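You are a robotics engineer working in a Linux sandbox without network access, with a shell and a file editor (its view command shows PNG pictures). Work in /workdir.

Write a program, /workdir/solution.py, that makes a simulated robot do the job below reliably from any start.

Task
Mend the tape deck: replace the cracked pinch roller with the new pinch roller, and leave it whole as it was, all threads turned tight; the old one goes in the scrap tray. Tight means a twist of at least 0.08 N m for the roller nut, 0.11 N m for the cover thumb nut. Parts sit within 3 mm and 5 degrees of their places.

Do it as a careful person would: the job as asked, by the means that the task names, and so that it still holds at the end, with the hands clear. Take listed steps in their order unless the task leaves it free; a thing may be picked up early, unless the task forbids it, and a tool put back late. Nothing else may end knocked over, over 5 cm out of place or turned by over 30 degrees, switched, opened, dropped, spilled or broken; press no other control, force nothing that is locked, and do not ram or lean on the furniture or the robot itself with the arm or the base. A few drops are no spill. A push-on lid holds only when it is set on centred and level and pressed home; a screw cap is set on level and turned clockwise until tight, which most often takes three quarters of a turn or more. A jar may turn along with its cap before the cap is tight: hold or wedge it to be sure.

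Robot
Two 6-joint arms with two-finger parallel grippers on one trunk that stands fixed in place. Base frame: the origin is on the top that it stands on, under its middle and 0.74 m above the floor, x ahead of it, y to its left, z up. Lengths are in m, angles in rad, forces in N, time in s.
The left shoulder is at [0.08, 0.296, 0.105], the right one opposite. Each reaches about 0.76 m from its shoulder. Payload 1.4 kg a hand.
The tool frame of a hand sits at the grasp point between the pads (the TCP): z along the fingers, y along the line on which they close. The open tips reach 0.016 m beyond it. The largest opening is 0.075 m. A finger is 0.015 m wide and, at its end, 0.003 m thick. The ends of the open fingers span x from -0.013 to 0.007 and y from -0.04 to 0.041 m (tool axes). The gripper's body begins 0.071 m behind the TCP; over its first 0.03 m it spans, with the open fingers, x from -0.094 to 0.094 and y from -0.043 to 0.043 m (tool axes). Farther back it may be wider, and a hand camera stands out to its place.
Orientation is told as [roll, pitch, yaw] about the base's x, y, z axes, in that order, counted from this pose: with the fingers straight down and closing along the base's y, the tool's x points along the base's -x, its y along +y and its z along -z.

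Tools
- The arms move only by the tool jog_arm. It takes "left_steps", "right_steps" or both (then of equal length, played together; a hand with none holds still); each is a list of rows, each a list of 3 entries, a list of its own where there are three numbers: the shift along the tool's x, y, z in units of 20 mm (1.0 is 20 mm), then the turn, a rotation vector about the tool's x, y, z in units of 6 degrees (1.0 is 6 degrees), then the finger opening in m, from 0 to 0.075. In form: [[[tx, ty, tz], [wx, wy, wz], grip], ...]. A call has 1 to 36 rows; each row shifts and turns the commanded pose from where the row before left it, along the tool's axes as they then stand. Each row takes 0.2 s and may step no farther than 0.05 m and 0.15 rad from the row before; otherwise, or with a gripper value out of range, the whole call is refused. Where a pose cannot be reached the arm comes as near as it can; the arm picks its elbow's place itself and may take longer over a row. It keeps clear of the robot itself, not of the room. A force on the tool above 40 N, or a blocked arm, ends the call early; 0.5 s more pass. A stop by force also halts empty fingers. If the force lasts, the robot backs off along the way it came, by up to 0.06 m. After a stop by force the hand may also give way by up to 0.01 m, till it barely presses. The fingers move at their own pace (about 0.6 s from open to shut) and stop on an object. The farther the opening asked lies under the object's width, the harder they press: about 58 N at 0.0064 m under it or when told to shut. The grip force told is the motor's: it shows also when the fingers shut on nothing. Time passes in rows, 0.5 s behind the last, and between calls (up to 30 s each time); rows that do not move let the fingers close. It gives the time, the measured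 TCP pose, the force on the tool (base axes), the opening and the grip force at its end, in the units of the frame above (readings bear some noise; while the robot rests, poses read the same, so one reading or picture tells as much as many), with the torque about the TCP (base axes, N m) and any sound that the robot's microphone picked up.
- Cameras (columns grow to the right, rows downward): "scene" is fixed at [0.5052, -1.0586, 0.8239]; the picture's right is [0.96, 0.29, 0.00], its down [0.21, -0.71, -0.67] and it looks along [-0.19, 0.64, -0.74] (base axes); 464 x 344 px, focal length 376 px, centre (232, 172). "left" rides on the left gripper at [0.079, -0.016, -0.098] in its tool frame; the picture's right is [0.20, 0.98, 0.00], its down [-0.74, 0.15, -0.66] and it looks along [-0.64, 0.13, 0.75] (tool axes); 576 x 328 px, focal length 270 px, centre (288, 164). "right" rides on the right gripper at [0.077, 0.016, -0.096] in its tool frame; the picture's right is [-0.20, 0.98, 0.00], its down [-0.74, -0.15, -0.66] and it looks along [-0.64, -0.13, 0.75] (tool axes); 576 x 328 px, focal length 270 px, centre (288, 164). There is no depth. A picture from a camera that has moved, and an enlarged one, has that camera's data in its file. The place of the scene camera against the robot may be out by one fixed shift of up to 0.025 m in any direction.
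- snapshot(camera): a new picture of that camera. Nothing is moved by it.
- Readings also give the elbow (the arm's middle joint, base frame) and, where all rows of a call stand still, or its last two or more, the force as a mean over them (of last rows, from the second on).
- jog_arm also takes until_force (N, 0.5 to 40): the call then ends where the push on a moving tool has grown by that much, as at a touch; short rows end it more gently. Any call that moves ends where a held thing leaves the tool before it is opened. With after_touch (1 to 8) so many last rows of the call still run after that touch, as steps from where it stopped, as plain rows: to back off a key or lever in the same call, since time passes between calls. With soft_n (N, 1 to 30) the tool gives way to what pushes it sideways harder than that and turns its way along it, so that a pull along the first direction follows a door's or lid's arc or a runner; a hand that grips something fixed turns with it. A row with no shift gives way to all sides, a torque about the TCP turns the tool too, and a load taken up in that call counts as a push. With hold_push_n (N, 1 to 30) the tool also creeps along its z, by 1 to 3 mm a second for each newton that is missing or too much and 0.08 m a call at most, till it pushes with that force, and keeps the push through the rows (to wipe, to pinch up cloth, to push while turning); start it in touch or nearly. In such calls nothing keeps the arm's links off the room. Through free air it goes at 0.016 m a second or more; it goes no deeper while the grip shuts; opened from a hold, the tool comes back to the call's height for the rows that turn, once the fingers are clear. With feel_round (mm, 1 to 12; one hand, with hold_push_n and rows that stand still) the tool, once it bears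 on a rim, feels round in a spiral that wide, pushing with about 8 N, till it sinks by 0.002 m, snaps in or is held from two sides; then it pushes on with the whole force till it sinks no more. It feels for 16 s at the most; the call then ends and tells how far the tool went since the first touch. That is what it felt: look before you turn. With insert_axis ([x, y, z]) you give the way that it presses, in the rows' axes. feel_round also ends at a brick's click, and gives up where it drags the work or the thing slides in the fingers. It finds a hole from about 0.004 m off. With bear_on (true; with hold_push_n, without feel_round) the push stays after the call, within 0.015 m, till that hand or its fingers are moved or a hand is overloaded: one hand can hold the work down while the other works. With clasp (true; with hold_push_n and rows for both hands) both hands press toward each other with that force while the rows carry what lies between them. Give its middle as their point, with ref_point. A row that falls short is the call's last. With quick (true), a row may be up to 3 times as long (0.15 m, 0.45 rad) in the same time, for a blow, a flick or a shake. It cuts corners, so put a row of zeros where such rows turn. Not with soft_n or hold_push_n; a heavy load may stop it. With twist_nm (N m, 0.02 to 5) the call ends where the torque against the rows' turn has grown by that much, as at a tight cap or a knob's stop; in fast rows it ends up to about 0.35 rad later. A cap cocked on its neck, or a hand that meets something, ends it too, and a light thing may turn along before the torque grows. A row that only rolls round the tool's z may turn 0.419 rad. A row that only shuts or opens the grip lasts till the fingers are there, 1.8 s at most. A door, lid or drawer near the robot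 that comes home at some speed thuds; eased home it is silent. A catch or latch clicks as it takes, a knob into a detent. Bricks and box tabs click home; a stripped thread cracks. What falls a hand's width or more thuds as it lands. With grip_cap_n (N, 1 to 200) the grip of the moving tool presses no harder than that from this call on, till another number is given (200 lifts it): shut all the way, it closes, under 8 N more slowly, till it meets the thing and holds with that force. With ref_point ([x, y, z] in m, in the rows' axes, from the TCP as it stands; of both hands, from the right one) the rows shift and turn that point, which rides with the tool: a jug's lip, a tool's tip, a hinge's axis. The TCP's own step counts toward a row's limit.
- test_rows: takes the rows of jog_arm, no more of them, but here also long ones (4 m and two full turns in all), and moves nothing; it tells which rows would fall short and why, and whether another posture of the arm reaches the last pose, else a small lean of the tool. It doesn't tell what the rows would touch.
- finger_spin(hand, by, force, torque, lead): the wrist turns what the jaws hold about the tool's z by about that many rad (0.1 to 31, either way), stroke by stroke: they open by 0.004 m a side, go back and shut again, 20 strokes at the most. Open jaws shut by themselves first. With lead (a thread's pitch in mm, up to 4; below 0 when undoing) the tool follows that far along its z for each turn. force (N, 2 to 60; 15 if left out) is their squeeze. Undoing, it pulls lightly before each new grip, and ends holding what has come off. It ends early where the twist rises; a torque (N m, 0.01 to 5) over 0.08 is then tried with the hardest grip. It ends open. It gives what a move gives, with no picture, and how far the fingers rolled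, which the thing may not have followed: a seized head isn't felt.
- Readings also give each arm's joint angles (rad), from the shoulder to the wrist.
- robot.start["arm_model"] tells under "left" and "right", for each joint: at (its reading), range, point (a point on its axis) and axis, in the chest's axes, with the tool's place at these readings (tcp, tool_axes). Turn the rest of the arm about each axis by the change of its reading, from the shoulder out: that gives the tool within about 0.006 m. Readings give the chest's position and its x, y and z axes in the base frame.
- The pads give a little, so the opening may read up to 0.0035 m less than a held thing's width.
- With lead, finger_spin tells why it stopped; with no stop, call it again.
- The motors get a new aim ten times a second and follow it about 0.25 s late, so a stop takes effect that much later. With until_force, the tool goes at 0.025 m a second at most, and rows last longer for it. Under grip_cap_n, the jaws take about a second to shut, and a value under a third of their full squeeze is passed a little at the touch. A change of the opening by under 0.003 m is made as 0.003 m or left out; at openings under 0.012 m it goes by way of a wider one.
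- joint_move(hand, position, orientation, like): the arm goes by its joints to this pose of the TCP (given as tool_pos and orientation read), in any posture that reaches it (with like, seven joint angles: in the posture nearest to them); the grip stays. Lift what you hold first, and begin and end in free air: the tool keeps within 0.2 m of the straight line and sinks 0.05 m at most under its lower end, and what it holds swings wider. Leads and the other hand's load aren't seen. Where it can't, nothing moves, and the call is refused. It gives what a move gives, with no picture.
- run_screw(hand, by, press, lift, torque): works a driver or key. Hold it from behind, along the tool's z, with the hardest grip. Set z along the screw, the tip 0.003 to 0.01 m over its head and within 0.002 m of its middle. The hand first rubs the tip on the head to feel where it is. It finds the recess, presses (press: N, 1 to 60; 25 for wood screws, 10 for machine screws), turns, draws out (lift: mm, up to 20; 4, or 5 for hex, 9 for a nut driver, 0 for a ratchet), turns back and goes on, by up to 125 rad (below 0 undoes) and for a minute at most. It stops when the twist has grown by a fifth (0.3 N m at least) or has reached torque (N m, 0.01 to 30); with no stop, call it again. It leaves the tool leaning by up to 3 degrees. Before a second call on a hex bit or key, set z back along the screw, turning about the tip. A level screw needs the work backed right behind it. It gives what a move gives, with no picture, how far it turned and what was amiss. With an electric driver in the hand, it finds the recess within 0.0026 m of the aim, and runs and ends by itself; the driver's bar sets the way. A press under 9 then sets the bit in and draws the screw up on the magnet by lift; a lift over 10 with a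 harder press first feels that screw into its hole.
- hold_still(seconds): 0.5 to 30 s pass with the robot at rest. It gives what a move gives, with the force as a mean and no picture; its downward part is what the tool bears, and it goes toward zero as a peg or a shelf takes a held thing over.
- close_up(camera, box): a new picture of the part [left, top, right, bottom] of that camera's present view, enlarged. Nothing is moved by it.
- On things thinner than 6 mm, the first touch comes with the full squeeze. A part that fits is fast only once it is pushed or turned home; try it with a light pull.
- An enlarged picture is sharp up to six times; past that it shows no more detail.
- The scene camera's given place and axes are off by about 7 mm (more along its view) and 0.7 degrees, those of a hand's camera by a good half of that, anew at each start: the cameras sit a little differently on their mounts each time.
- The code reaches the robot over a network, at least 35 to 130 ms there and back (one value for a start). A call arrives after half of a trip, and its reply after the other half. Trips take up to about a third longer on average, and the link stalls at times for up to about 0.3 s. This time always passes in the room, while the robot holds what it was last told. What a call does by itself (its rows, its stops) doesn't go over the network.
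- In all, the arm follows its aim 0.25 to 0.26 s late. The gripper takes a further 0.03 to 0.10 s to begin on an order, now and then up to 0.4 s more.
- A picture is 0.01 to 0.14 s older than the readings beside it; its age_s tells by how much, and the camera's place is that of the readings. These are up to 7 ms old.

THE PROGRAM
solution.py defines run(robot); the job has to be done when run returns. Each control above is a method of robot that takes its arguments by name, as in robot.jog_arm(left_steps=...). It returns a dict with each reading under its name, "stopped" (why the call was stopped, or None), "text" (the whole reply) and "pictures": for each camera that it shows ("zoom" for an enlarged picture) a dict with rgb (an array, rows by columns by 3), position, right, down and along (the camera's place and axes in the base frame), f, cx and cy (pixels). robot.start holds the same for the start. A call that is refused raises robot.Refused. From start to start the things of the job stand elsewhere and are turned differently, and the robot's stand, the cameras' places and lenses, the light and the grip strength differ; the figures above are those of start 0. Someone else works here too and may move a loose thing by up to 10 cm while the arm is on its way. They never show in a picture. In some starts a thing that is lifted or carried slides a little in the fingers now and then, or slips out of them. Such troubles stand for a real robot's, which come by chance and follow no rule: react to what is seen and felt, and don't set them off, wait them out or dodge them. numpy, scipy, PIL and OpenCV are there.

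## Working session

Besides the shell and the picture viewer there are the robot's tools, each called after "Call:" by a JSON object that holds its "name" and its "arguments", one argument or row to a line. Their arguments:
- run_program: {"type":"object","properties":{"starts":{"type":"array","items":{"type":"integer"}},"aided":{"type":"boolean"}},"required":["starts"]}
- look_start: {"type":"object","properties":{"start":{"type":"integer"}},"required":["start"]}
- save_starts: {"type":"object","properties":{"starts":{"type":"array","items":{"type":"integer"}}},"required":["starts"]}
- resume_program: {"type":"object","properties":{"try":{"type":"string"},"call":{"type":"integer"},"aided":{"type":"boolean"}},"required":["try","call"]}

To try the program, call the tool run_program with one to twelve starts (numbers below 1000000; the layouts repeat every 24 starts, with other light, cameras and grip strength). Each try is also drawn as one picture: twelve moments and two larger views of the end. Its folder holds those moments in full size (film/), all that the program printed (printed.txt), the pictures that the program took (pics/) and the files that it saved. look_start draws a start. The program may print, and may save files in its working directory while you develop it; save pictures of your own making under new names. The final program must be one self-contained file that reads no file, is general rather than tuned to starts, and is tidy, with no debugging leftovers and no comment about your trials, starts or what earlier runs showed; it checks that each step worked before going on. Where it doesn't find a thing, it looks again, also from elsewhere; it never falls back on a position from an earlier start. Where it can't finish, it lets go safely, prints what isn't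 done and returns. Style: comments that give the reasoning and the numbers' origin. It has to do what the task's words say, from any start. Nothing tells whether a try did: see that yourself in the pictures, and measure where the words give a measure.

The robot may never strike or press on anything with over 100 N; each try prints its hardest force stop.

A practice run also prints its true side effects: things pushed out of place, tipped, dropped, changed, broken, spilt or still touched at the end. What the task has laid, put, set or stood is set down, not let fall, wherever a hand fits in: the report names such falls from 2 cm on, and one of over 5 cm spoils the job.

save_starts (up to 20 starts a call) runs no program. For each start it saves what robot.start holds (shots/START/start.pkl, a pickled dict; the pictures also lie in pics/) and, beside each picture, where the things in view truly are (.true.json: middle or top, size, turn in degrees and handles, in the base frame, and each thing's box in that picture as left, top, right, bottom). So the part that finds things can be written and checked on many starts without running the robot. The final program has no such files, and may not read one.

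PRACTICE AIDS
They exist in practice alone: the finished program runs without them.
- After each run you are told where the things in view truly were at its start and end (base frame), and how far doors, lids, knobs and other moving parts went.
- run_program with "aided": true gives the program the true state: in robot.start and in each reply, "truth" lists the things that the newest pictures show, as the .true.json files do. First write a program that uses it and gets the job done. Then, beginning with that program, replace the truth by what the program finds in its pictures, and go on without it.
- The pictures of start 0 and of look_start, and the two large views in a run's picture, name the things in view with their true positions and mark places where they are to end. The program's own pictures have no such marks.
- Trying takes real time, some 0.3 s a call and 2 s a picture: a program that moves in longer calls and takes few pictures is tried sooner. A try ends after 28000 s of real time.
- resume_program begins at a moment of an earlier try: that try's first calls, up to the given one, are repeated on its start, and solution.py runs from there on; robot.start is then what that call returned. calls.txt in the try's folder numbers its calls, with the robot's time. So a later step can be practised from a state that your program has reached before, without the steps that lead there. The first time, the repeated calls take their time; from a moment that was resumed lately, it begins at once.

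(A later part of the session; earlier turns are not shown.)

```bash
cd /workdir; sed -n 301,560p src/60_job.py
```

```text
        self.move(self.holding_at((*here[:2, 3], height), heading(here)), slack=1, pace=pace, dither=0.7)
        show(self.arm, 'slid', None, (self.eyes.pose_of(self.carried)[:3, 3] - (*here[:2, 3], height)) / MM)  # DEV
        return self.eyes.pose_of(self.carried)[2, 3]

    def draw_off(self):
        """Lifts the carried thing off its pin, if it is on it."""
        thing = self.carried
        for _ in range(4):
            point = self.eyes.pose_of(thing)[:3, 3]
            if np.linalg.norm(point[:2] - thing.home[:2]) > 6 * MM or point[2] > thing.clear - 4 * MM:
                return
            self.slide(thing.clear, pace=(5 if thing is self.cover else 2.5) * MM)
        raise Failure(f'the {thing.name} sticks on its pin')

    # ------------------------------------------------------------ putting

    def let_go(self):
        thing = self.carried
        pose = self.eyes.pose_of(thing)
        thing.place, thing.held, self.carried = level(pose[:3, 3], heading(pose)), None, None

    def release(self):
        opening = self.opening_for(self.carried)
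        self.let_go()
        self.arm.set_grip(opening)

    def set_down(self):
        """Stands the carried thing on its berth."""
        thing = self.carried
        point, yaw = thing.berth, thing.berth_yaw
        if yaw is None:
            ways = [self.holding_at(point, yaw) for yaw in self.yaws_at(point)]
            yaw = heading(self.choose(ways, thing, point[2], lambda pose: raised(pose, 0.03)) @ thing.held)
        self.travel(self.holding_at(point + [0, 0, 0.012], yaw))
        self.eyes.look(refit=True)
        self.eyes.measure_held(thing)
        # 3 mm past the surface presses with about 2 N.
        self.move(self.holding_at(point - [0, 0, 3 * MM], yaw), pace=3 * MM)
        show(self.arm, 'down', None, (self.eyes.pose_of(thing)[:3, 3] - point) / MM)  # DEV
        self.release()
        thing.place[2, 3] = point[2]
        self.eyes.look()
        self.sight(thing)

    def line_up(self, target):
        """Looks and trims in turn till a picture shows the carried thing at the target."""
        thing = self.carried
        for _ in range(5):
            self.eyes.look()
            self.eyes.measure_held(thing)
            error = difference(target, self.eyes.pose_of(thing))
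            log('  lined', error[:3] / MM, (error[3:] / DEG).round(1))  # DEV
            if np.linalg.norm(error[:2]) < 0.55 * MM and abs(error[2]) < 1.2 * MM and abs(error[5]) < thing.yaw_within:
                return
            self.arm.trim(target, thing.held, 0.35 * MM, 0.7 * thing.yaw_within)
            self.check_hold()

    def put_on(self, yaw):
        """Lowers the carried thing over its pin. The tip's chamfer catches a miss of 1.2 mm;
        where the thing lands on the tip all the same, it is lifted and tried round about."""
        arm, thing = self.arm, self.carried
        self.travel(self.holding_at((*thing.home[:2], thing.clear + 2 * MM), yaw))
        self.eyes.look(refit=True)
        self.eyes.measure_held(thing)
        ring = [1.2 * MM * np.array([np.cos(angle), np.sin(angle)]) for angle in np.arange(6) * 140 * DEG]
        for miss in [0, 0, *ring]:
            over = np.r_[thing.home[:2] + miss, thing.tip + 2 * MM]
            self.move(self.holding_at(over, yaw), pace=4 * MM)
            # The shoulder alone moves the hand on an arc, which strays on the way down to the tip.
            stray = (arm.pose(arm.sinking(2.5 * MM)) @ thing.held - arm.pose() @ thing.held)[:3, 3] * [1, 1, 0]
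            self.line_up(level(over - stray, yaw))
            depth = self.eyes.pose_of(thing)[2, 3] - thing.tip + 5 * MM
            arm.follow(np.linspace(arm.joints, arm.sinking(depth), 6)[1:])
            self.check_hold()
            show(arm, 'sunk', None, (self.eyes.pose_of(thing)[:3, 3] - (*thing.home[:2], thing.tip)) / MM)  # DEV
            if self.eyes.pose_of(thing)[2, 3] < thing.tip - 1.3 * MM:
                if any(self.slide(thing.rest - push * MM) < thing.rest + 1 * MM for push in (2, 4, 7)):
                    self.release()
                    self.eyes.look()
                    if not self.eyes.gauge(thing, [thing.rest]):
                        raise Lost(f'the {thing.name} is lost')
                    return
            self.slide(thing.tip + 5 * MM)
        raise Failure(f'the {thing.name} does not go on')

    def put_in_tray(self):
        """So far out the hand has to lean; rolled aside, it reaches farthest."""
        arm, eyes, thing = self.arm, self.eyes, self.carried
        for _ in range(4):
            point = self.tray[:3, 3] - 0.01 * level((0, 0, 0), arm.easy_yaw(self.tray[:3, 3]))[:3, 0]
            ways = [arm.reached(upright(point + [0, 0, 0.025], yaw)) for yaw in self.yaws_at(point)]
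            lowest = np.vstack([apply(thing.held, thing.solid), *hand_solids(arm.opening)[1:]])
            ways = [raised(pose, TRAY_FLOOR - apply(pose, lowest)[:, 2].min()) for pose in ways]
            pose = self.choose(ways, thing, 0, lambda pose: raised(pose, 0.05))
            self.travel(raised(pose, 0.05))
            eyes.picture = eyes.snapshot()
            score, tray = eyes.search_tray(self.tray[:3, 3], 0.06)
            if score < 0.7:
                self.find_tray()
                continue
            moved, self.tray = np.linalg.norm(tray[:2, 3] - self.tray[:2, 3]), tray
            if moved < 0.015:
                self.move(raised(pose, -5 * MM), slack=0.025, pace=6 * MM)
                show(arm, 'in tray', pose)  # DEV
                self.release()
                thing.place[2, 3] = TRAY_FLOOR
                self.move(raised(pose, 0.04), pace=0.012)
                eyes.picture = eyes.snapshot()
                return self.sight(thing, 0.04)
        raise Failure('the scrap tray does not stay in its place')

    def in_tray(self, thing):
        x, y, z = apply(inverse(self.tray), thing.place[:3, 3])
        return abs(x) < 0.055 and abs(y) < 0.04 and z < 0.012

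    def shift(self, thing, put, arrived):
        """Takes a thing and puts it. If it has been moved or slips, it is sought and taken again."""
        lost = thing.place is None
        for _ in range(8):
            try:
                if lost:
                    self.hunt(thing)
                    lost = False
                if self.carried is None:
                    if arrived():
                        return
                    self.take(thing)
                self.draw_off()
                if lean_of(inverse(thing.held)) > 8 * DEG:
                    self.set_down()     # taken at a slant, it is taken again from above
                else:
                    put()
            except Lost:
                log('LOST', __import__('traceback').format_exc()[-420:])  # DEV
                lost = self.carried is None
        raise Failure(f'the {thing.name} is lost again and again')

    def retire(self):
        """Leaves what the hand still holds on its pin or its berth, and lifts the hand clear."""
        thing = self.carried
        if thing is not None:
            point = self.eyes.pose_of(thing)[:3, 3]
            if np.linalg.norm(point[:2] - thing.home[:2]) > 3 * MM or point[2] > thing.tip - 2 * MM:
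                with suppress(Failure):
                    self.set_down()
        if self.carried is not None:
            self.release()
        here = self.arm.pose()
        self.arm.move(raised(here, max(self.CEILING - here[2, 3], 0)))

    # ------------------------------------------------------------ threads

    def stroke(self, nut, angle, spin=0.25, **options):
        """Turns the gripped nut about its stud, following the thread. Gives the turns that it made."""
        arm, axis = self.arm, frame(nut.home)
        start = arm.pose()
        poses = [raised(axis @ level((0, 0, 0), turned) @ inverse(axis) @ start, nut.pitch * turned / (2 * np.pi))
                 for turned in ramp(angle, spin)]
        arm.move(*poses, pace=1, spin=1, **options)
        self.check_grip(nut)
        return (self.roll(nut, arm.pose()) - self.roll(nut, start)) / (2 * np.pi)

    def roll(self, nut, pose):
        """The hand's yaw at a stud, counted without a jump over the wrist's range."""
        middle = self.arm.easy_yaw(nut.home)
        return middle + wrapped(yaw_of(pose) - middle)

    def regrip(self, nut, yaw):
        """Opens and swings back to the yaw over the nut: in a fast swing the hand strays by 10 mm."""
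        arm = self.arm
        arm.set_grip(self.opening_for(nut))
        arm.regain()
        now, lift, target = self.roll(nut, arm.pose()), nut.height + 2 * MM, self.grasp(nut, yaw)
        over = [raised(self.grasp(nut, now + turned), lift) for turned in (0, 0, *ramp(yaw - now, 0.42), yaw - now)]
        self.move(*over, *(raised(target, lift * share) for share in (0.5, 0.1, -0.1)), pace=1, spin=1)
        show(arm, 'back', target)  # DEV
        arm.recentre()
        self.settle(target, 1.5 * MM, 10 * DEG)

    def comes_up(self):
        """A light pull: a nut in its thread rises by under 1 mm, a free one goes with the hand."""
        arm = self.arm
        start, joints = arm.pose(), arm.joints
        arm.follow(np.linspace(joints, arm.sinking(-7 * MM), 5)[1:])
        rise = arm.pose()[2, 3] - start[2, 3]
        show(arm, 'pull %.1f' % (rise / MM), start)  # DEV
        if rise < 1.8 * MM:
            arm.follow(joints[None])
        return rise >= 1.8 * MM

    def unscrew(self, nut):
        """Ends with the free nut in the fingers."""
        arm = self.arm
        yaw = arm.easy_yaw(nut.home)
        self.reach_for(nut, yaw)
        nut.place[:2, 3] = nut.home[:2]
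        low, high = arm.roll_range(self.grasp(nut, 0)[:3, 3])
        turns = max((nut.place[2, 3] - nut.home[2]) / nut.pitch, 0)
        stops = 0
        for strokes in range(24):
            self.close_on(nut, 55 if strokes < 2 else 25)       # a tight nut would slip in a light grip
            if turns > nut.TURNS - 0.5:
                held = inverse(arm.pose()) @ level(nut.place[:3, 3], yaw)
                if self.comes_up():
                    nut.held, self.carried = held, nut
                    return
            # Near the top, a nut that turns hard is a free one jammed on its stud. The wrist's own
            # friction may read as such a twist, so the limit is widened after each stop.
            limit = {'twist_nm': 0.15 + 0.06 * stops} if turns > nut.TURNS - 1.3 else {}
            turns += self.stroke(nut, high - yaw, **limit)
            stops += arm.reading['stopped'] is not None
            nut.place[2, 3] = min(nut.home[2] + nut.pitch * turns, nut.rest)
            show(arm, 'turned %.2f' % turns, self.grasp(nut, high))  # DEV
            yaw = low
            self.regrip(nut, yaw)
        raise Failure(f'the {nut.name} does not come off')

    def screw_on(self, nut):
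        """Runs a nut that rests on its stud down, with a light press and a grip that slips before a
        thread takes harm, and tightens it. Tells whether it did, or else jammed or spun on top."""
        arm = self.arm
        low, high = arm.roll_range(self.grasp(nut, 0)[:3, 3])
        turns, stops = 0.0, 0
        self.regrip(nut, high)
        while turns < nut.TURNS + 3 and stops < 5:
            twist = 0.12 + 0.05 * min(stops, 2)
            self.close_on(nut, 160 * twist)         # the pads slip at 0.009 N m for each newton
            turned = -self.stroke(nut, low - high, 0.15 if turns < 1 or stops else 0.25, press=2.5, twist_nm=twist)
            stopped = arm.reading['stopped'] is not None
            turns, stops = turns + turned, stops + stopped
            nut.place = level((*nut.home[:2], max(nut.place[2, 3] - nut.pitch * turned, nut.home[2])))
            show(arm, 'turned %.2f' % turns, self.grasp(nut, yaw_of(arm.pose())))  # DEV
            self.regrip(nut, high)
            self.eyes.look()
            seen = self.eyes.gauge(nut, [nut.place[2, 3]])
            nut.place[:2, 3] = nut.home[:2]
            log(truth(self.robot, nut.name[-9:]))  # DEV
            # The camera tells the height to 1.5 mm only: it is the twist that proves the seat.
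            due = stopped and (turns > nut.TURNS - 0.3 or stops > 2) or turns > nut.TURNS + 1.2
            if due and nut.place[2, 3] < nut.home[2] + 2.5 * MM:
                if self.tighten(nut, low):
                    return True
                self.regrip(nut, high)
            elif seen and turns > 4 and nut.place[2, 3] > nut.rest - 1 * MM:
                break
        return False

    def tighten(self, nut, low):
        """The seat gives like a spring, by 0.012 N m a degree: the nut is turned on in small steps, down to
        the yaw low, till it bears twice the twist that is asked, in two readings, for they err by 0.07 N m."""
        arm, twists = self.arm, [0]
        self.regrip(nut, arm.easy_yaw(nut.home) + 50 * DEG)
        self.close_on(nut, 45)
        while min(twists[-2:]) < 0.21 and self.roll(nut, arm.pose()) > low + 15 * DEG and len(twists) < 30:
            self.stroke(nut, -6 * DEG)
            twists.append(arm.reading['right_moment'][2])
            show(arm, 'wrench %.2f' % twists[-1], None, truth(self.robot, nut.name[-9:]))  # DEV
        arm.set_grip(self.opening_for(nut))
        return min(twists[-2:]) >= 0.21
```

```bash
cd /workdir; cat src/10_geometry.py src/20_edges.py
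```

```text
import re
from contextlib import suppress
from itertools import product

import cv2
import numpy as np
from scipy.optimize import least_squares
from scipy.spatial import ConvexHull
from scipy.spatial.transform import Rotation

MM = 1e-3
DEG = np.pi / 180
WIDE = 0.075        # the gripper's largest opening


class Failure(Exception):
    """A step did not work."""


class Lost(Failure):
    """A thing is not where it was thought to be, or no longer in the fingers."""


class Blocked(Lost):
    """The hand did not get where it was sent."""


# ---------------------------------------------------------------- geometry

def wrapped(angle):
    return (angle + np.pi) % (2 * np.pi) - np.pi


def ramp(total, step):
    """Stations up to the total, at most a step apart, and closer at the start and the end."""
    count = int(abs(total) / step) + 3
    steps = np.minimum(np.minimum(np.arange(1, count + 1), np.arange(count, 0, -1)), 3)
    return total * np.cumsum(steps) / steps.sum()


def turn(vector):
    return Rotation.from_rotvec(vector).as_matrix()


def turn_vector(matrix):
    return Rotation.from_matrix(matrix[:3, :3]).as_rotvec()


def frame(point=(0, 0, 0), axes=None):
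    result = np.eye(4)
    result[:3, 3] = point
    if axes is not None:
        result[:3, :3] = axes
    return result


def inverse(pose):
    return frame(-pose[:3, :3].T @ pose[:3, 3], pose[:3, :3].T)


def apply(pose, points):
    return np.asarray(points) @ pose[:3, :3].T + pose[:3, 3]


def nudged(pose, step):
    """The pose shifted by step[:3] and turned about its own origin by step[3:]."""
    return frame(pose[:3, 3] + step[:3], turn(step[3:]) @ pose[:3, :3])


def difference(pose, other):
    """The step that nudges other to pose."""
    return np.r_[pose[:3, 3] - other[:3, 3], turn_vector(pose[:3, :3] @ other[:3, :3].T)]


FINGERS_DOWN = np.diag([-1.0, 1.0, -1.0])


def upright(point, yaw):
    """A tool pose with the fingers straight down; the hand camera looks along yaw."""
    return frame(point, turn([0, 0, yaw]) @ FINGERS_DOWN)


def yaw_of(tool):
    return np.arctan2(-tool[1, 0], -tool[0, 0])


def lean_of(tool):
    return np.arccos(min(-tool[2, 2], 1))


def level(point, yaw=0.0):
    """The pose of a thing that stands level."""
    return frame(point, turn([0, 0, yaw]))


def heading(pose):
    return np.arctan2(pose[1, 0], pose[0, 0])


def raised(pose, height):
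    return frame(pose[:3, 3] + [0, 0, height], pose[:3, :3])


def backed(tool, distance):
    """The tool drawn back along its fingers."""
    return tool @ frame((0, 0, -distance))


class Solid:
    """A convex body, given by its corners."""

    def __init__(self, corners):
        self.corners, self.faces = corners, ConvexHull(corners).equations

    def beyond(self, points):
        return (points @ self.faces[:, :3].T + self.faces[:, 3]).min(0).max()

    def gap(self, pose, other):
        """At least this much room lies between this body, set at the pose, and the other."""
        return max(other.beyond(apply(pose, self.corners)), self.beyond(apply(inverse(pose), other.corners)))


def read_pose(reading):
    axes = Rotation.from_euler('xyz', reading['right_orientation']).as_matrix()
    return frame(reading['right_tool_pos'], axes @ FINGERS_DOWN)


class Kinematics:
    """The right arm's six joints (the model's third entry is a fixed dummy)."""
    JOINTS = [0, 1, 3, 4, 5, 6]

    def __init__(self, start):
        model = start['arm_model']['right']
        chest = frame(start['chest position'], np.array(start['chest axes']).T)
        self.at = np.array(model['at'])[self.JOINTS]
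        self.low, self.high = np.array(model['range'])[self.JOINTS].T
        self.points = apply(chest, np.array(model['point'])[self.JOINTS])
        axes = np.array(model['axis'])[self.JOINTS] @ chest[:3, :3].T
        self.axes = axes / np.linalg.norm(axes, axis=1, keepdims=True)
        tool_axes = Rotation.from_matrix(np.array(model['tool_axes']).T).as_matrix()
        self.tool = chest @ frame(model['tcp'], tool_axes)

    def forward(self, joints):
        """The tool's pose and the Jacobian of its shift and turn."""
        chain, points, axes = np.eye(4), [], []
        for point, axis, r in zip(self.points, self.axes, turn(self.axes * (joints - self.at)[:, None])):
            points.append(apply(chain, point))
            axes.append(chain[:3, :3] @ axis)
            chain = chain @ frame(point - r @ point, r)
        tool = chain @ self.tool
        return tool, np.c_[np.cross(axes, tool[:3, 3] - points), axes].T

    def pose(self, joints):
        return self.forward(joints)[0]

    def solve(self, target, joints, low, high):
        """Joints within low..high for the target; out of reach, the tool leans but keeps its place."""
        weight = np.array([1, 1, 1, 0.01, 0.01, 0.01])
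        joints = np.clip(joints, low, high)
        for _ in range(40):
            tool, jacobian = self.forward(joints)
            error, jacobian = weight * difference(target, tool), weight[:, None] * jacobian
            end, steps = (joints >= high) * 1 - (joints <= low), []
            for free in product(*((1, 0) if at_end else (1,) for at_end in end)):     # at its end it may stay
                part = jacobian * free
                step = np.linalg.solve(part.T @ part + 1e-8 * np.eye(6), part.T @ error)
                if np.all(step * end <= 0):
                    steps.append(step)
            step = min(steps, key=lambda step: np.linalg.norm(jacobian @ step - error))
            size = np.abs(step).max()
            joints = np.clip(joints + step * min(1, 0.3 / max(size, 1e-9)), low, high)
            if size < 1e-5:
                break
        return joints


# ---------------------------------------------------------------- fitting outlines to pictures
# An outline is an array with a row per sample: point, tangent, outward direction and
# polarity (+1: brighter outside, -1: darker outside, 0: either).

def line(a, b, outward, count, polarity):
    a, b = np.array(a) * MM, np.array(b) * MM
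    share = 0.03 + 0.94 * (np.arange(count) + 0.5) / count
    fixed = np.r_[(b - a) / np.linalg.norm(b - a), outward, polarity]
    return np.c_[a + share[:, None] * (b - a), np.tile(fixed, (count, 1))]


def circle(centre, radius, count, polarity):
    angle = (np.arange(count) + 0.5) * 2 * np.pi / count
    out = np.c_[np.cos(angle), np.sin(angle), 0 * angle]
    return np.c_[(np.array(centre) + radius * out) * MM, np.cross([0, 0, 1], out), out, np.full(count, polarity)]


def rectangle(x0, x1, y0, y1, z, spacing, polarity):
    nx, ny = int((x1 - x0) / spacing), int((y1 - y0) / spacing)
    return np.vstack([line((x0, y0, z), (x1, y0, z), (0, -1, 0), nx, polarity),
                      line((x0, y1, z), (x1, y1, z), (0, 1, 0), nx, polarity),
                      line((x0, y0, z), (x0, y1, z), (-1, 0, 0), ny, polarity),
                      line((x1, y0, z), (x1, y1, z), (1, 0, 0), ny, polarity)])


def facing(outline, eye):
    """Which samples lie on a side that is turned towards the eye."""
    return np.sum(outline[:, 6:9] * (eye - outline[:, :3]), axis=1) > 0


def box(x0, x1, y0, y1, z0, z1):
    return np.array([(x, y, z) for x in (x0, x1) for y in (y0, y1) for z in (z0, z1)]) * MM


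def drum(x, y, radius, z0, z1):
    return np.vstack([circle((x, y, z), radius, 12, 0)[:, :3] for z in (z0, z1)])


class Picture:
    """A picture with its lens. A view is the pose of some thing in the camera's axes."""

    def __init__(self, data):
        self.rgb = data['rgb']
        self.size = np.array(self.rgb.shape[1::-1])
        self.focal = data['f']
        self.centre = np.array([data['cx'], data['cy']]) - 0.5      # pixel centres are whole numbers here
        axes = np.array([data['right'], data['down'], data['along']]).T
        self.camera = frame(data['position'], Rotation.from_matrix(axes).as_matrix())
        # A lens blurs light, not grey values: edges lie true only once the gamma is undone.
        self.light = cv2.GaussianBlur((self.rgb.astype(np.float32) / 255) ** 2.2, (0, 0), 0.7)

    def project(self, view, points):
        seen = apply(view, points)
        return self.focal * seen[..., :2] / np.maximum(seen[..., 2:], 0.005) + self.centre

    def on_plane(self, view, pixel, height):
        """Where the pixel's ray meets the plane z = height of the viewed frame."""
        camera = inverse(view)
        ray = camera[:3, :3] @ np.r_[(np.asarray(pixel) - self.centre) / self.focal, 1]
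        return camera[:3, 3] + ray * (height - camera[2, 3]) / ray[2]

    def mask(self, view, solids, margin=3):
        """The pixels that convex solids (arrays of corners) cover."""
        covered = np.zeros(self.rgb.shape[:2], np.uint8)
        for corners in solids:
            if apply(view, corners)[:, 2].min() > 0.005:
                hull = cv2.convexHull(np.round(self.project(view, corners)).astype(np.int32))
                cv2.fillConvexPoly(covered, hull, 1)
                cv2.polylines(covered, [hull], True, 1, 2 * margin)
        return covered > 0

    def shows(self, view, points, hidden=None):
        pixels = np.round(self.project(view, points)).astype(int)
        inside = np.all((pixels > 3) & (pixels < self.size - 4), axis=1) & (apply(view, points)[:, 2] > 0.02)
        if hidden is not None:
            inside[inside] = ~hidden[pixels[inside, 1], pixels[inside, 0]]
        return inside

    def normals(self, view, outline):
        """The samples' pixels and their outward normals in the picture."""
        pixels = self.project(view, outline[:, :3])
        along = self.project(view, outline[:, :3] + 1e-4 * outline[:, 3:6]) - pixels
        out = self.project(view, outline[:, :3] + 1e-4 * outline[:, 6:9]) - pixels
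        normals = along[:, ::-1] * [1, -1] / (np.linalg.norm(along, axis=1, keepdims=True) + 1e-12)
        return pixels, normals * np.where(np.sum(normals * out, axis=1) < 0, -1, 1)[:, None]

    def sample(self, image, pixels):
        pixels = pixels.astype(np.float32)
        return cv2.remap(image, pixels[..., 0], pixels[..., 1], cv2.INTER_LINEAR, borderMode=cv2.BORDER_REPLICATE)

    def edges(self, pixels, normals, polarity, reach):
        """Offset along each normal to the best edge within reach, and its contrast in grey values."""
        offsets = np.arange(-reach - 1.5, reach + 1.51, 0.5)
        grid = pixels[:, None] + offsets[None, :, None] * normals[:, None]
        side = (normals[:, ::-1] * [1, -1])[:, None]
        profile = sum(self.sample(self.light, grid + k * side) for k in (-1.5, 0, 1.5)) / 3
        rise, offsets = profile[:, 4:] - profile[:, :-4], offsets[2:-2]
        slope = np.where(polarity[:, None] * rise.sum(2) < 0, 0, np.linalg.norm(rise, axis=2))
        brightness = (profile[:, 4:] + profile[:, :-4]).mean(2) / 2 + 0.01
        contrast = (slope * 255 / 2.2 * brightness ** (1 / 2.2 - 1))[:, 1:-1]
        contrast *= (slope[:, 1:-1] >= slope[:, :-2]) & (slope[:, 1:-1] >= slope[:, 2:])
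        best = np.argmax(contrast * (1 - 0.5 * (offsets[1:-1] / (reach + 1)) ** 2), axis=1)
        rows = np.arange(len(best))
        a, b, c = (slope[rows, best + k] for k in range(3))
        peak = np.clip(0.5 * (a - c) / np.minimum(a - 2 * b + c, -1e-9), -1, 1)
        return offsets[best + 1] + 0.5 * peak, contrast[rows, best]


class Fit:
    """Moves a body, by edges in a picture, from a guessed pose to its true one.

    world is the view of the frame in which the pose counts; outline(view) gives the body's
    visible samples; spread is how far the guess may be out (x, y, z and three turns).
    """

    def __init__(self, picture, world, guess, outline, spread, reaches, least_contrast=10):
        self.pose, self.share, self.count = guess, 0.0, 0
        prior = np.diag(1 / np.asarray(spread, float) ** 2)
        self.information = np.zeros((6, 6))
        for reach in reaches:
            samples = outline(world @ self.pose)
            if len(samples) < 6:
                self.share, self.count = 0.0, 0
                return
            pixels, normals = picture.normals(world @ self.pose, samples)
            offsets, contrast = picture.edges(pixels, normals, samples[:, 9], reach)
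            found = contrast > least_contrast
            goals, normals, points = (pixels + offsets[:, None] * normals)[found], normals[found], samples[found, :3]
            scale = max(reach / 5, 0.3)
            for _ in range(5):
                seen = apply(world @ self.pose, points)
                misses = np.sum((goals - picture.project(world @ self.pose, points)) * normals, axis=1)
                pull = np.c_[normals, -np.sum(normals * seen[:, :2], axis=1) / seen[:, 2]]
                pull = (pull * picture.focal / seen[:, 2:]) @ world[:3, :3]
                jacobian = np.c_[pull, np.cross(points @ self.pose[:3, :3].T, pull)]
                # Cauchy weights; neighbouring samples err alike, so each counts for a quarter.
                weighted = jacobian.T / (4 * (scale ** 2 + misses ** 2))
                self.information = weighted @ jacobian
                step = np.linalg.solve(self.information + prior,
                                       weighted @ misses - prior @ difference(self.pose, guess))
                self.pose = nudged(self.pose, step)
            self.count = int(np.sum(np.abs(misses) < 2.5 * scale))
            self.share = self.count / len(samples)


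class TopView:
    """A picture redrawn as seen from above, on the level plane through centre, for searching."""

    def __init__(self, picture, view, centre, reach, cell, hidden=None):
        steps = np.arange(-reach, reach + cell / 2, cell)
        self.cell = cell
        self.points = centre + np.stack(np.meshgrid(steps, steps, [0]), -1)[:, :, 0]
        seen = picture.shows(view, self.points.reshape(-1, 3), hidden).reshape(self.points.shape[:2])
        self.seen = cv2.erode(seen.astype(np.uint8), np.ones((3, 3), np.uint8)) > 0
        pixels_a_cell = cell * picture.focal / np.linalg.norm(apply(view, centre))
        smooth = cv2.GaussianBlur(picture.rgb.astype(np.float32), (0, 0), max(0.4 * pixels_a_cell, 0.4))
        self.colour = picture.sample(smooth, picture.project(view, self.points))

    def edge_maps(self):
        """The edges' direction as a doubled angle, of about unit length wherever the colour changes."""
        colour = cv2.GaussianBlur(np.log(self.colour + 20), (0, 0), 0.8)
        dy, dx = np.gradient(colour, axis=(0, 1))
        scale = self.seen / (np.sum(dx * dx + dy * dy, axis=2) + 0.001)
        return np.dstack([np.sum(dx * dx - dy * dy, axis=2) * scale, np.sum(2 * dx * dy, axis=2) * scale])

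    def scores(self, maps, points, weights):
        """For each place, the mean of the maps at the points about it, times their weights."""
        cells = np.round(points[:, :2] / self.cell).astype(int)
        half = np.abs(cells).max()
        kernel = np.zeros((2 * half + 1, 2 * half + 1, maps.shape[2]), np.float32)
        np.add.at(kernel, (cells[:, 1] + half, cells[:, 0] + half), weights / len(points))
        return sum(cv2.filter2D(maps[..., k].astype(np.float32), -1, kernel[..., k], borderType=cv2.BORDER_CONSTANT)
                   for k in range(maps.shape[2]))

    def best(self, score_map, yaws, allowed=True):
        """The level pose, among the yaws and allowed places, where score_map(pose) is highest."""
        best = (-np.inf, None)
        for yaw in yaws:
            scores = np.where(allowed, score_map(level((0, 0, 0), yaw)), -1)
            if scores.max() > best[0]:
                best = (scores.max(), level(self.points.reshape(-1, 3)[scores.argmax()], yaw))
        return best

    def find(self, outline, yaws=(0,), allowed=True):
        """The score, 1 at the most, and the pose at which an outline lies best on the edges."""
        maps = self.edge_maps()

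        def score_map(pose):
            x, y, _ = apply(pose, outline[:, 6:9]).T
            return self.scores(maps, apply(pose, outline[:, :3]), np.c_[x * x - y * y, 2 * x * y])

        return self.best(score_map, yaws, allowed)
```

```bash
cd /workdir; cat src/30_shapes.py src/40_arm.py
```

```text
# ---------------------------------------------------------------- shapes, in mm, measured from pictures
# Deck frame: the origin is on the table midway between the two cover studs, x runs along the
# cover from the supply side to the take-up side, y towards the reels, z up.

DECK_TOP = 68.5
REEL_TOP = 73.5
STUDS = ((-69.7, 0.4), (70.1, 0.4))
SPINDLE = (19.8, -3.9)
COVER_FOOT = 69


def deck_outline(eye):
    parts = [rectangle(-78.2, 78.2, -36.2, 36.9, DECK_TOP + 0.2, 5, 1),         # the dark plate
             line((-169, -46.6, DECK_TOP), (169, -46.6, DECK_TOP), (0, -1, 0), 50, 0),
             line((-169, 221.7, DECK_TOP), (169, 221.7, DECK_TOP), (0, 1, 0), 50, 0)]
    for side in (-1, 1):
        reel = circle((88 * side, 138, REEL_TOP), 43.55, 48, 1)
        reel[facing(reel, eye), 2] = DECK_TOP * MM      # its near side shows its foot
        parts += [reel, circle((140 * side, 30, 85.7), 11, 16, 0)]
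        if side * eye[0] < 169 * MM:                    # a wooden cheek, seen from the inside
            parts += [line((169.15 * side, -46, DECK_TOP), (169.15 * side, 221, DECK_TOP), (side, 0, 0), 40, -1),
                      line((181.4 * side, -46, 69.85), (181.4 * side, 221, 69.85), (side, 0, 0), 40, 1)]
    return np.vstack(parts)


# The deck's plan, for searching, and what stands on it and can hide its edges.
DECK_PLAN = np.vstack([rectangle(-181.4, 181.4, -46.6, 221.7, 0, 8, 0),
                       circle((-88, 138, 0), 43.55, 48, 0), circle((88, 138, 0), 43.55, 48, 0)])
DECK_SOLID = box(-182, 182, -47, 222, 0, 70)
FIXTURES = [drum(-70, 0, 5, 68, 123), drum(70, 0, 5, 68, 123), box(-51, -19, 0, 18, 68, 89),
            drum(20, 17, 3, 68, 91), drum(20, -4, 3, 68, 103)]
# The knobs and the reels' hubs look much like loose rings.
KNOBS = [drum(x * side, y, 12, 68, top) for side in (-1, 1) for x, y, top in ((140, 30, 86), (88, 138, 88))]
# The hand also keeps off the reels, the keys along the front, and the leaflet that leans behind the deck.
OBSTACLES = [DECK_SOLID, *FIXTURES, *KNOBS, drum(-88, 138, 45, 68, 74), drum(88, 138, 45, 68, 74),
             box(-170, 170, -62, -47, 0, 60),
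             np.vstack([box(-330, 330, 250, 500, 0, 1), box(-330, 330, 330, 500, 269, 270)])]


class Part:
    """A loose part. Its frame lies in the middle of its underside, and its heading is the hand's yaw
    when gripped. place is its pose in the deck frame; while it is carried, held is its pose in the
    tool frame. home is where it belongs. Coming down there it meets its pin at the height tip,
    and at the height clear it is free to go sideways. berth is its own free spot on the deck."""
    berth_yaw = None

    def __init__(self, name, home, tip, clear, berth):
        self.name, self.home, self.tip, self.clear = name, np.array(home) * MM, tip * MM, clear * MM
        self.berth = np.r_[berth, DECK_TOP] * MM
        self.place, self.held = level(self.home), None

    def on_pin(self):
        return np.linalg.norm(self.place[:2, 3] - self.home[:2]) < 4 * MM


class Ring(Part):
    """A round part with a bore; radii are those of the circles on its top."""
    yaws = (0,)
    yaw_within = 4 * DEG
    grip_height = 18 * MM       # the fingertips, 16 mm beyond the TCP, stay 2 mm above the underside

    def __init__(self, name, radii, height, home, tip, berth):
        super().__init__(name, home, tip, tip + 6, berth)
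        self.width, self.height = 2 * radii[0] * MM, height * MM
        self.face = np.vstack([circle((0, 0, height), radius, int(4 * radius) + 12, 0) for radius in radii])
        self.solid = drum(0, 0, radii[0] + 0.5, 0, height)
        self.rest = self.home[2]

    def outline(self, eye):
        return self.face


class Nut(Ring):
    """A ring with a thread; set on its stud, it rests all its turns above its seat."""
    TURNS = 6

    def __init__(self, name, radii, height, home, tip, berth, pitch):
        super().__init__(name, radii, height, home, tip, berth)
        self.pitch = pitch * MM
        self.rest += self.TURNS * self.pitch


class Cover(Part):
    """The head cover. It is hollow: its top plate meets the studs' tips."""
    width, height, rest = 56 * MM, 41 * MM, COVER_FOOT * MM
    berth_yaw = 90 * DEG        # between the reels
    yaws = np.arange(0, 180, 2) * DEG
    yaw_within = 0.5 * DEG      # 0.6 mm at the studs
    grip_height = 22 * MM       # held low, so that the hand can lift it over the studs without leaning
    label, rim = rectangle(-52.1, 52.1, -12.2, 12.2, 42.1, 3, -1), rectangle(-86, 86, -28, 28, 41, 5, 0)
    face = np.vstack([label, rim])
    solid = box(-86, 86, -28, 28, 0, 42)

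    def __init__(self):
        super().__init__('head cover', (*np.mean(STUDS, axis=0), COVER_FOOT), 85, 146, (0, 132))

    def outline(self, eye):
        holes = [circle((x, 0, 41), 3.5, 12, 0) for x in (-70, 70)]
        return np.vstack([self.label, self.rim[~facing(self.rim, eye)], *holes])


# The scrap tray, 130 by 100 mm: points that are red, and a band round it that is not.
TRAY_FLOOR = 4 * MM
TRAY_INSIDE = np.stack(np.meshgrid(np.linspace(-60, 60, 16), np.linspace(-45, 45, 12), [0]), -1).reshape(-1, 3) * MM
TRAY_AROUND = np.vstack([rectangle(-65 - d, 65 + d, -50 - d, 50 + d, 0, 6, 0)[:, :3] for d in (10, 18)])

# A finger's outline in the tool frame, y counted from its inner face: the outer edge
# from the tip upwards, and the inner face's edge across the tip and up its far side.
FINGER_OUTER = np.array([(6.8, 2.76, 16.2), (6.86, 7.71, -12.0), (6.88, 23.29, -49.5)])
FINGER_INNER = np.array([(6.22, 0.07, 15.46), (-4.14, 0.07, 15.62), (-15.7, 0.07, 2.85), (-36.6, 0, -21.7)])
FINGER_ROOT = np.array([(8, 26, -58), (8, 0, -58), (-50, 0, -40)])


def finger_outline(opening):
    parts = []
    for side in (-1, 1):
        outer, inner = ((p + [0, opening / 2 / MM, 0]) * [1, side, 1] for p in (FINGER_OUTER, FINGER_INNER))
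        parts += [line(outer[0], outer[1], (0, side, 0), 20, 1), line(outer[1], outer[2], (0, side, 0), 16, 1)]
        if side < 0 or opening > 0.042:                 # else the camera is behind that inner face
            parts += [line(inner[0], inner[1], (0, -side, 0), 8, 1), line(inner[1], inner[2], (0, -side, 0), 14, 1)]
        parts.append(line(0.9 * outer[0] + 0.1 * inner[0], 0.4 * outer[0] + 0.6 * inner[0], (0.3, 0, 1), 3, 1))
    return np.vstack(parts)


def hand_solids(opening):
    solids = [box(-50, 12, -70, 70, -75, -57)]
    for side in (-1, 1):
        for corners in (np.vstack([FINGER_OUTER[:2], FINGER_INNER]),
                        np.vstack([FINGER_OUTER[1:], FINGER_INNER[2:], FINGER_ROOT])):
            solids.append((corners * MM + [0, opening / 2, 0]) * [1, side, 1])
    return solids


def hand_bodies(opening):
    """For keeping them clear: the fingers, which widen and thicken from their tips, the
    gripper's body, its camera and the wrist."""
    half = opening / 2 / MM
    cuts = [box(back, 7, half, half + thick, z, z)
            for z, back, thick in ((16, -4, 3), (-12, -29, 9), (-40, -52, 22), (-58, -52, 27))]
    fingers = [np.vstack(part) * [1, side, 1] for part in (cuts[:2], cuts[1:]) for side in (-1, 1)]
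    side = max(45, half + 27)
    return [*fingers, box(-62, 10, -side, side, -75, -56), box(-94, 10, -45, 45, -101, -68),
            box(62, 96, 0, 32, -115, -80), drum(-44, 0, 45, -260, -100)]


# ---------------------------------------------------------------- the arm

class Arm:
    """Moves the right hand to true poses, given in the deck frame.

    The motors' readings are out by a fixed angle at each joint. These angles and the deck's
    place are fitted to the hand poses seen in pictures; what is left over at the latest
    picture is added as a local correction.
    """
    ROW = 0.2
    # The soft wrist joints follow their command this much later than the big ones (s).
    DELAY = np.array([0, 0, 0, 0.14, 0.14, 0.14])
    STIFFNESS = np.array([80, 80, 80, 10, 10, 10])      # N m a radian, from pushes on the deck
    MARGIN = 0.035          # room at a joint's end for the command to lead the joint
    # The elbow is straight at 0.25 rad. Kept bent, it also keeps the upper arm off the deck's studs.
    LEAST_BEND = 0.8

    def __init__(self, robot):
        self.robot = robot
        self.kinematics = Kinematics(robot.start)
        self.offsets = np.zeros(6)
        self.deck = np.eye(4)
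        self.correction = np.zeros(6)
        self.sightings = []
        self.take(robot.start)
        self.command = self.joints.copy()
        self.goal = self.joints.copy()
        self.grip = min(self.opening, WIDE)
        self.adrift = False
        self.sticking = np.array([1.4, 1.2, 1.4, 1.3, 1.7, 1.5])     # in units of the sliding friction

    def take(self, reply):
        """Keeps a reply's readings. Angles read to 0.1 degree only, so the place is matched exactly."""
        self.reading = reply
        self.opening = reply['right_width']
        rough = np.array(reply['right_joint angles'])[Kinematics.JOINTS]
        self.joints = self.kinematics.solve(read_pose(reply), rough, rough - 0.02, rough + 0.02)
        return reply

    def model(self, joints):
        return inverse(self.deck) @ self.kinematics.pose(joints + self.offsets)

    def pose(self, joints=None):
        return nudged(self.model(self.joints if joints is None else joints), self.correction)

    def joints_for(self, pose, near=None):
        """The joints' ranges hold both for their readings and for their true angles."""
        low = self.kinematics.low + np.maximum(self.MARGIN + self.offsets, 0.01)
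        high = self.kinematics.high - np.maximum(self.MARGIN - self.offsets, 0.01)
        low[2] = self.LEAST_BEND
        near = self.goal if near is None else near
        target = self.deck @ nudged(pose, -self.correction)
        return self.kinematics.solve(target, near + self.offsets, low, high) - self.offsets

    def reached(self, pose):
        """The pose that the hand would truly take for this one."""
        point = pose[:3, 3]
        halfway = self.easy_yaw(point) + wrapped(yaw_of(pose) - self.easy_yaw(point)) / 2
        return self.pose(self.joints_for(pose, self.joints_for(upright(point, halfway))))

    def shoulder(self):
        return apply(inverse(self.deck), self.kinematics.points[0])

    def reach(self):
        return np.linalg.norm((self.pose(self.goal)[:3, 3] - self.shoulder())[:2])

    def easy_yaw(self, point):
        """The yaw at which the wrist's roll is in the middle of its range: away from the shoulder."""
        away = point - self.shoulder()
        return np.arctan2(away[1], away[0])

    def roll_range(self, point):
        """The lowest and highest yaw at which the hand can stand upright on the point."""
        ends = []
        for step in (-3 * DEG, 3 * DEG):
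            yaw, joints = self.easy_yaw(point), self.goal
            while abs(yaw - self.easy_yaw(point)) < 130 * DEG:
                pose = upright(point, yaw + step)
                joints = self.joints_for(pose, joints)
                if abs(difference(self.pose(joints), pose)[5]) > 0.5 * DEG:
                    break
                yaw += step
            ends.append(yaw)
        return ends

    def friction(self):
        """How far each joint trails its command while it slides (rad), from ramps up and down.
        The shoulder's friction grows with its load, that is with the arm's reach."""
        return np.array([7, 2.5 + 58 * self.reach(), 15, 10.5, 11, 11]) * 1e-3

    def learn(self, seen, refit):
        """Takes in the hand's true pose as a picture showed it."""
        if refit:
            self.sightings.append((self.joints, seen))
            start = self.deck

            def misses(x):
                deck = nudged(start, np.r_[x[6:9], 0, 0, x[9]])
                rows = [difference(deck @ pose, self.kinematics.pose(joints + x[:6]))
                        for joints, pose in self.sightings]
                # Good to 0.5 mm and 0.2 degrees; the big joints are seldom out by over a degree.
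                return np.r_[(np.array(rows) / np.repeat([0.5 * MM, 0.2 * DEG], 3)).ravel(),
                             x[:6] / (np.array([1, 0.5, 0.5, 3, 3, 3]) * DEG)]

            x = least_squares(misses, np.r_[self.offsets, np.zeros(4)], x_scale=0.01, loss='soft_l1',
                              f_scale=2, max_nfev=8).x
            self.offsets, self.deck = x[:6], nudged(start, np.r_[x[6:9], 0, 0, x[9]])
        self.correction = difference(seen, self.model(self.joints))

    def rows(self, commands):
        """Joint commands as relative tool steps, and whether they need quick rows."""
        rows, last, longest = [], self.kinematics.pose(self.command), 0
        for joints in commands:
            pose = self.kinematics.pose(joints)
            step = inverse(last) @ pose
            shift, spin = step[:3, 3], turn_vector(step)
            # A plain row may step 0.05 m and 0.15 rad, a quick one three times as far.
            length = max(np.linalg.norm(shift) / 0.049, np.linalg.norm(spin) / 0.148)
            parts = int(length / 3) + 1
            for k in range(parts):
                rows.append([(turn(-spin * k / parts) @ shift / parts / 0.02).tolist(),
                             (spin / parts / (6 * DEG)).tolist(), float(self.grip)])
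            last, longest = pose, max(longest, length)
        return rows, longest > 1

    def leeway(self, poses):
        """The robot keeps well clear of its own body. This is how far it would let the hand stray
        at the end of a way through the poses, in steps of 4 mm; under zero if it would not get there."""
        path = self.path(poses, 0.1, 0.42)
        count = len(self.rows(path)[0])
        strays = [self.joints_for(nudged(poses[-1], size * MM * way), path[-1])
                  for size in (4, 8) for way in np.vstack([np.eye(6)[:2], -np.eye(6)[:3]])]
        text = self.robot.test_rows(right_steps=self.rows([*path, *strays])[0][:36])['text']
        short = re.search(r'fall short: row (\d+)', text)
        return 4 * MM * ((int(short[1]) - 1 - count) // 5 if short else 2)

    def play(self, commands, **options):
        """Sends joint commands, one a row. Tells whether all were played."""
        commands = np.clip(commands, self.kinematics.low + 0.012, self.kinematics.high - 0.012)
        rows, quick = self.rows(commands)
        self.command = commands[-1]
        if quick:
            options['quick'] = True
        for first in range(0, len(rows), 36):
            reply = self.take(self.robot.jog_arm(right_steps=rows[first:first + 36], **options))
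            if reply['stopped'] or 'short by' in reply['text']:
                # The robot has put its command where the hand is, to within the friction.
                self.command, self.goal, self.adrift = self.joints.copy(), self.joints.copy(), True
                return False
        return True

    def regain(self):
        """After a stop, in free air: shaking brings the joints onto the robot's true command."""
        if self.adrift:
            self.adrift = False
            sizes = np.linspace(2.8, 1.4, 10) * (-1) ** np.arange(10)
            self.play([*(self.command + size * self.friction() for size in sizes), self.command])
            self.command, self.goal = self.joints.copy(), self.joints.copy()

    def path(self, poses, pace, spin):
        """Joints along straight lines through the poses, a row every pace (m) or spin (rad),
        and every 25 mm of height."""
        stops = [self.pose(self.goal)]
        for pose in poses:
            rolls = [wrapped(yaw_of(p) - self.easy_yaw(p[:3, 3])) for p in (stops[-1], pose)]
            if abs(rolls[1] - rolls[0]) > 140 * DEG:        # the short way round may lead past the roll's end
                middle = (stops[-1][:3, 3] + pose[:3, 3]) / 2
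                stops.append(upright(middle, self.easy_yaw(middle) + np.mean(rolls)))
            stops.append(pose)
        joints, path = self.goal, []
        for last, pose in zip(stops, stops[1:]):
            step = difference(pose, last)
            count = 1 + int(max(np.linalg.norm(step[:3]) / pace, np.linalg.norm(step[3:]) / spin, abs(step[2]) / 0.025))
            for k in range(1, count + 1):
                joints = self.joints_for(nudged(last, step * k / count), joints)
                path.append(joints)

    def follow(self, path, dither=0.0, press=0.0, **options):
        """Runs along a joint path. Each command leads its joint by its friction and its delay.
        A dither, in units of the friction, keeps a part from jamming on its pin; press is a
        downward force (N) that the joints keep up on the way."""
        self.goal = path[-1]
        friction = self.friction()
        lead = np.clip(self.command - self.joints, -friction, friction)
        path = np.vstack([self.joints, path, path[-1], path[-1]])
        commands = []
        for k in range(1, len(path) - 1):
            lead = np.clip(lead + friction * (path[k] - path[k - 1]) / 0.002, -friction, friction)
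            speed = (path[k + 1] - path[k - 1]) / (2 * self.ROW)
            load = -press * self.kinematics.forward(path[k] + self.offsets)[1][2] / self.STIFFNESS
            commands.append(path[k] + lead + load + self.DELAY * speed + dither * friction * (-1) ** k)
        return self.play([*commands, self.goal], **options)

    def move(self, *poses, pace=0.025, spin=0.22, **options):
        return self.follow(self.path(poses, pace, spin), **options)

    def recentre(self):
        """After a move in free air. My copy of the robot's command, summed up from relative
        rows, drifts by some mrad in a hundred calls; it shows in what the joints miss their goal by."""
        self.command = self.command + 0.3 * np.clip(self.joints - self.goal, -0.015, 0.015)

    def trim(self, target, held=np.eye(4), within=0.5 * MM, yaw_within=3 * DEG):
        """Brings the held frame onto the target's place and yaw, finer than friction lets a plain
        move: a pulse of one row slides a joint by half of what it exceeds its sticking by.
        Only shoulder and wrist are pulsed; what that tilts the hand is slight. A miss of over
        8 mm is not friction's doing, and is not pushed against."""
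        used, told, bias = [1, 3, 4, 5], [0, 1, 2, 5], np.zeros(6)
        slack = np.array([within, within, max(within, 1 * MM), yaw_within])
        for _ in range(8):
            pose = self.pose() @ held
            error = difference(target, pose)[told]
            if np.linalg.norm(error[:2]) < within and np.all(np.abs(error) < slack) or np.abs(error[:3]).max() > 8 * MM:
                return
            effect = np.array([difference(self.pose(self.joints + 1e-3 * axis) @ held, pose)[told] / 1e-3
                               for axis in np.eye(6)[used]]).T
            wanted, moved = np.zeros(6), np.zeros(6)
            wanted[used] = np.linalg.solve(effect, error * (np.abs(error) > [0, 0, 0.7, 0.7] * slack))
            wanted[used] *= np.linalg.norm(effect * wanted[used] / slack[:, None], axis=0) > 0.55
            self.goal = np.where(wanted != 0, self.joints + wanted, self.goal)
            sticking = self.sticking * self.friction() * np.sign(wanted)
            if not self.play([self.goal + sticking + np.clip(wanted, -0.02, 0.02), self.goal]):
                return
            # A pulse falls short where the joint sticks harder, or its command lies farther back.
            moved[used] = np.linalg.solve(effect, difference(self.pose() @ held, pose)[told])
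            short = 0.6 * np.clip(wanted - moved, -0.008, 0.008) * (wanted != 0)
            self.sticking = np.clip(self.sticking + 0.7 * short * np.sign(wanted) / self.friction(), 0.8, 2.4)
            short = np.clip(bias + short, -0.01, 0.01) - bias
            self.command, bias = self.command - short, bias + short
            log('    pulse', error * [1e3, 1e3, 1e3, 1 / DEG], wanted[used] * 1e3, moved[used] * 1e3, self.sticking[used].round(2).tolist())  # DEV

    def sinking(self, depth):
        """The joints that lower the hand by the shoulder alone. The hand works at about the
        shoulder's height, so this is nearly straight down, and no other joint's friction errs."""
        fall = (self.pose()[2, 3] - self.pose(self.joints + [0, 1e-3, 0, 0, 0, 0])[2, 3]) / 1e-3
        return self.joints + [0, depth / fall, 0, 0, 0, 0]

    def set_grip(self, opening, **options):
        self.grip = opening
        return self.play([self.command], **options)
```

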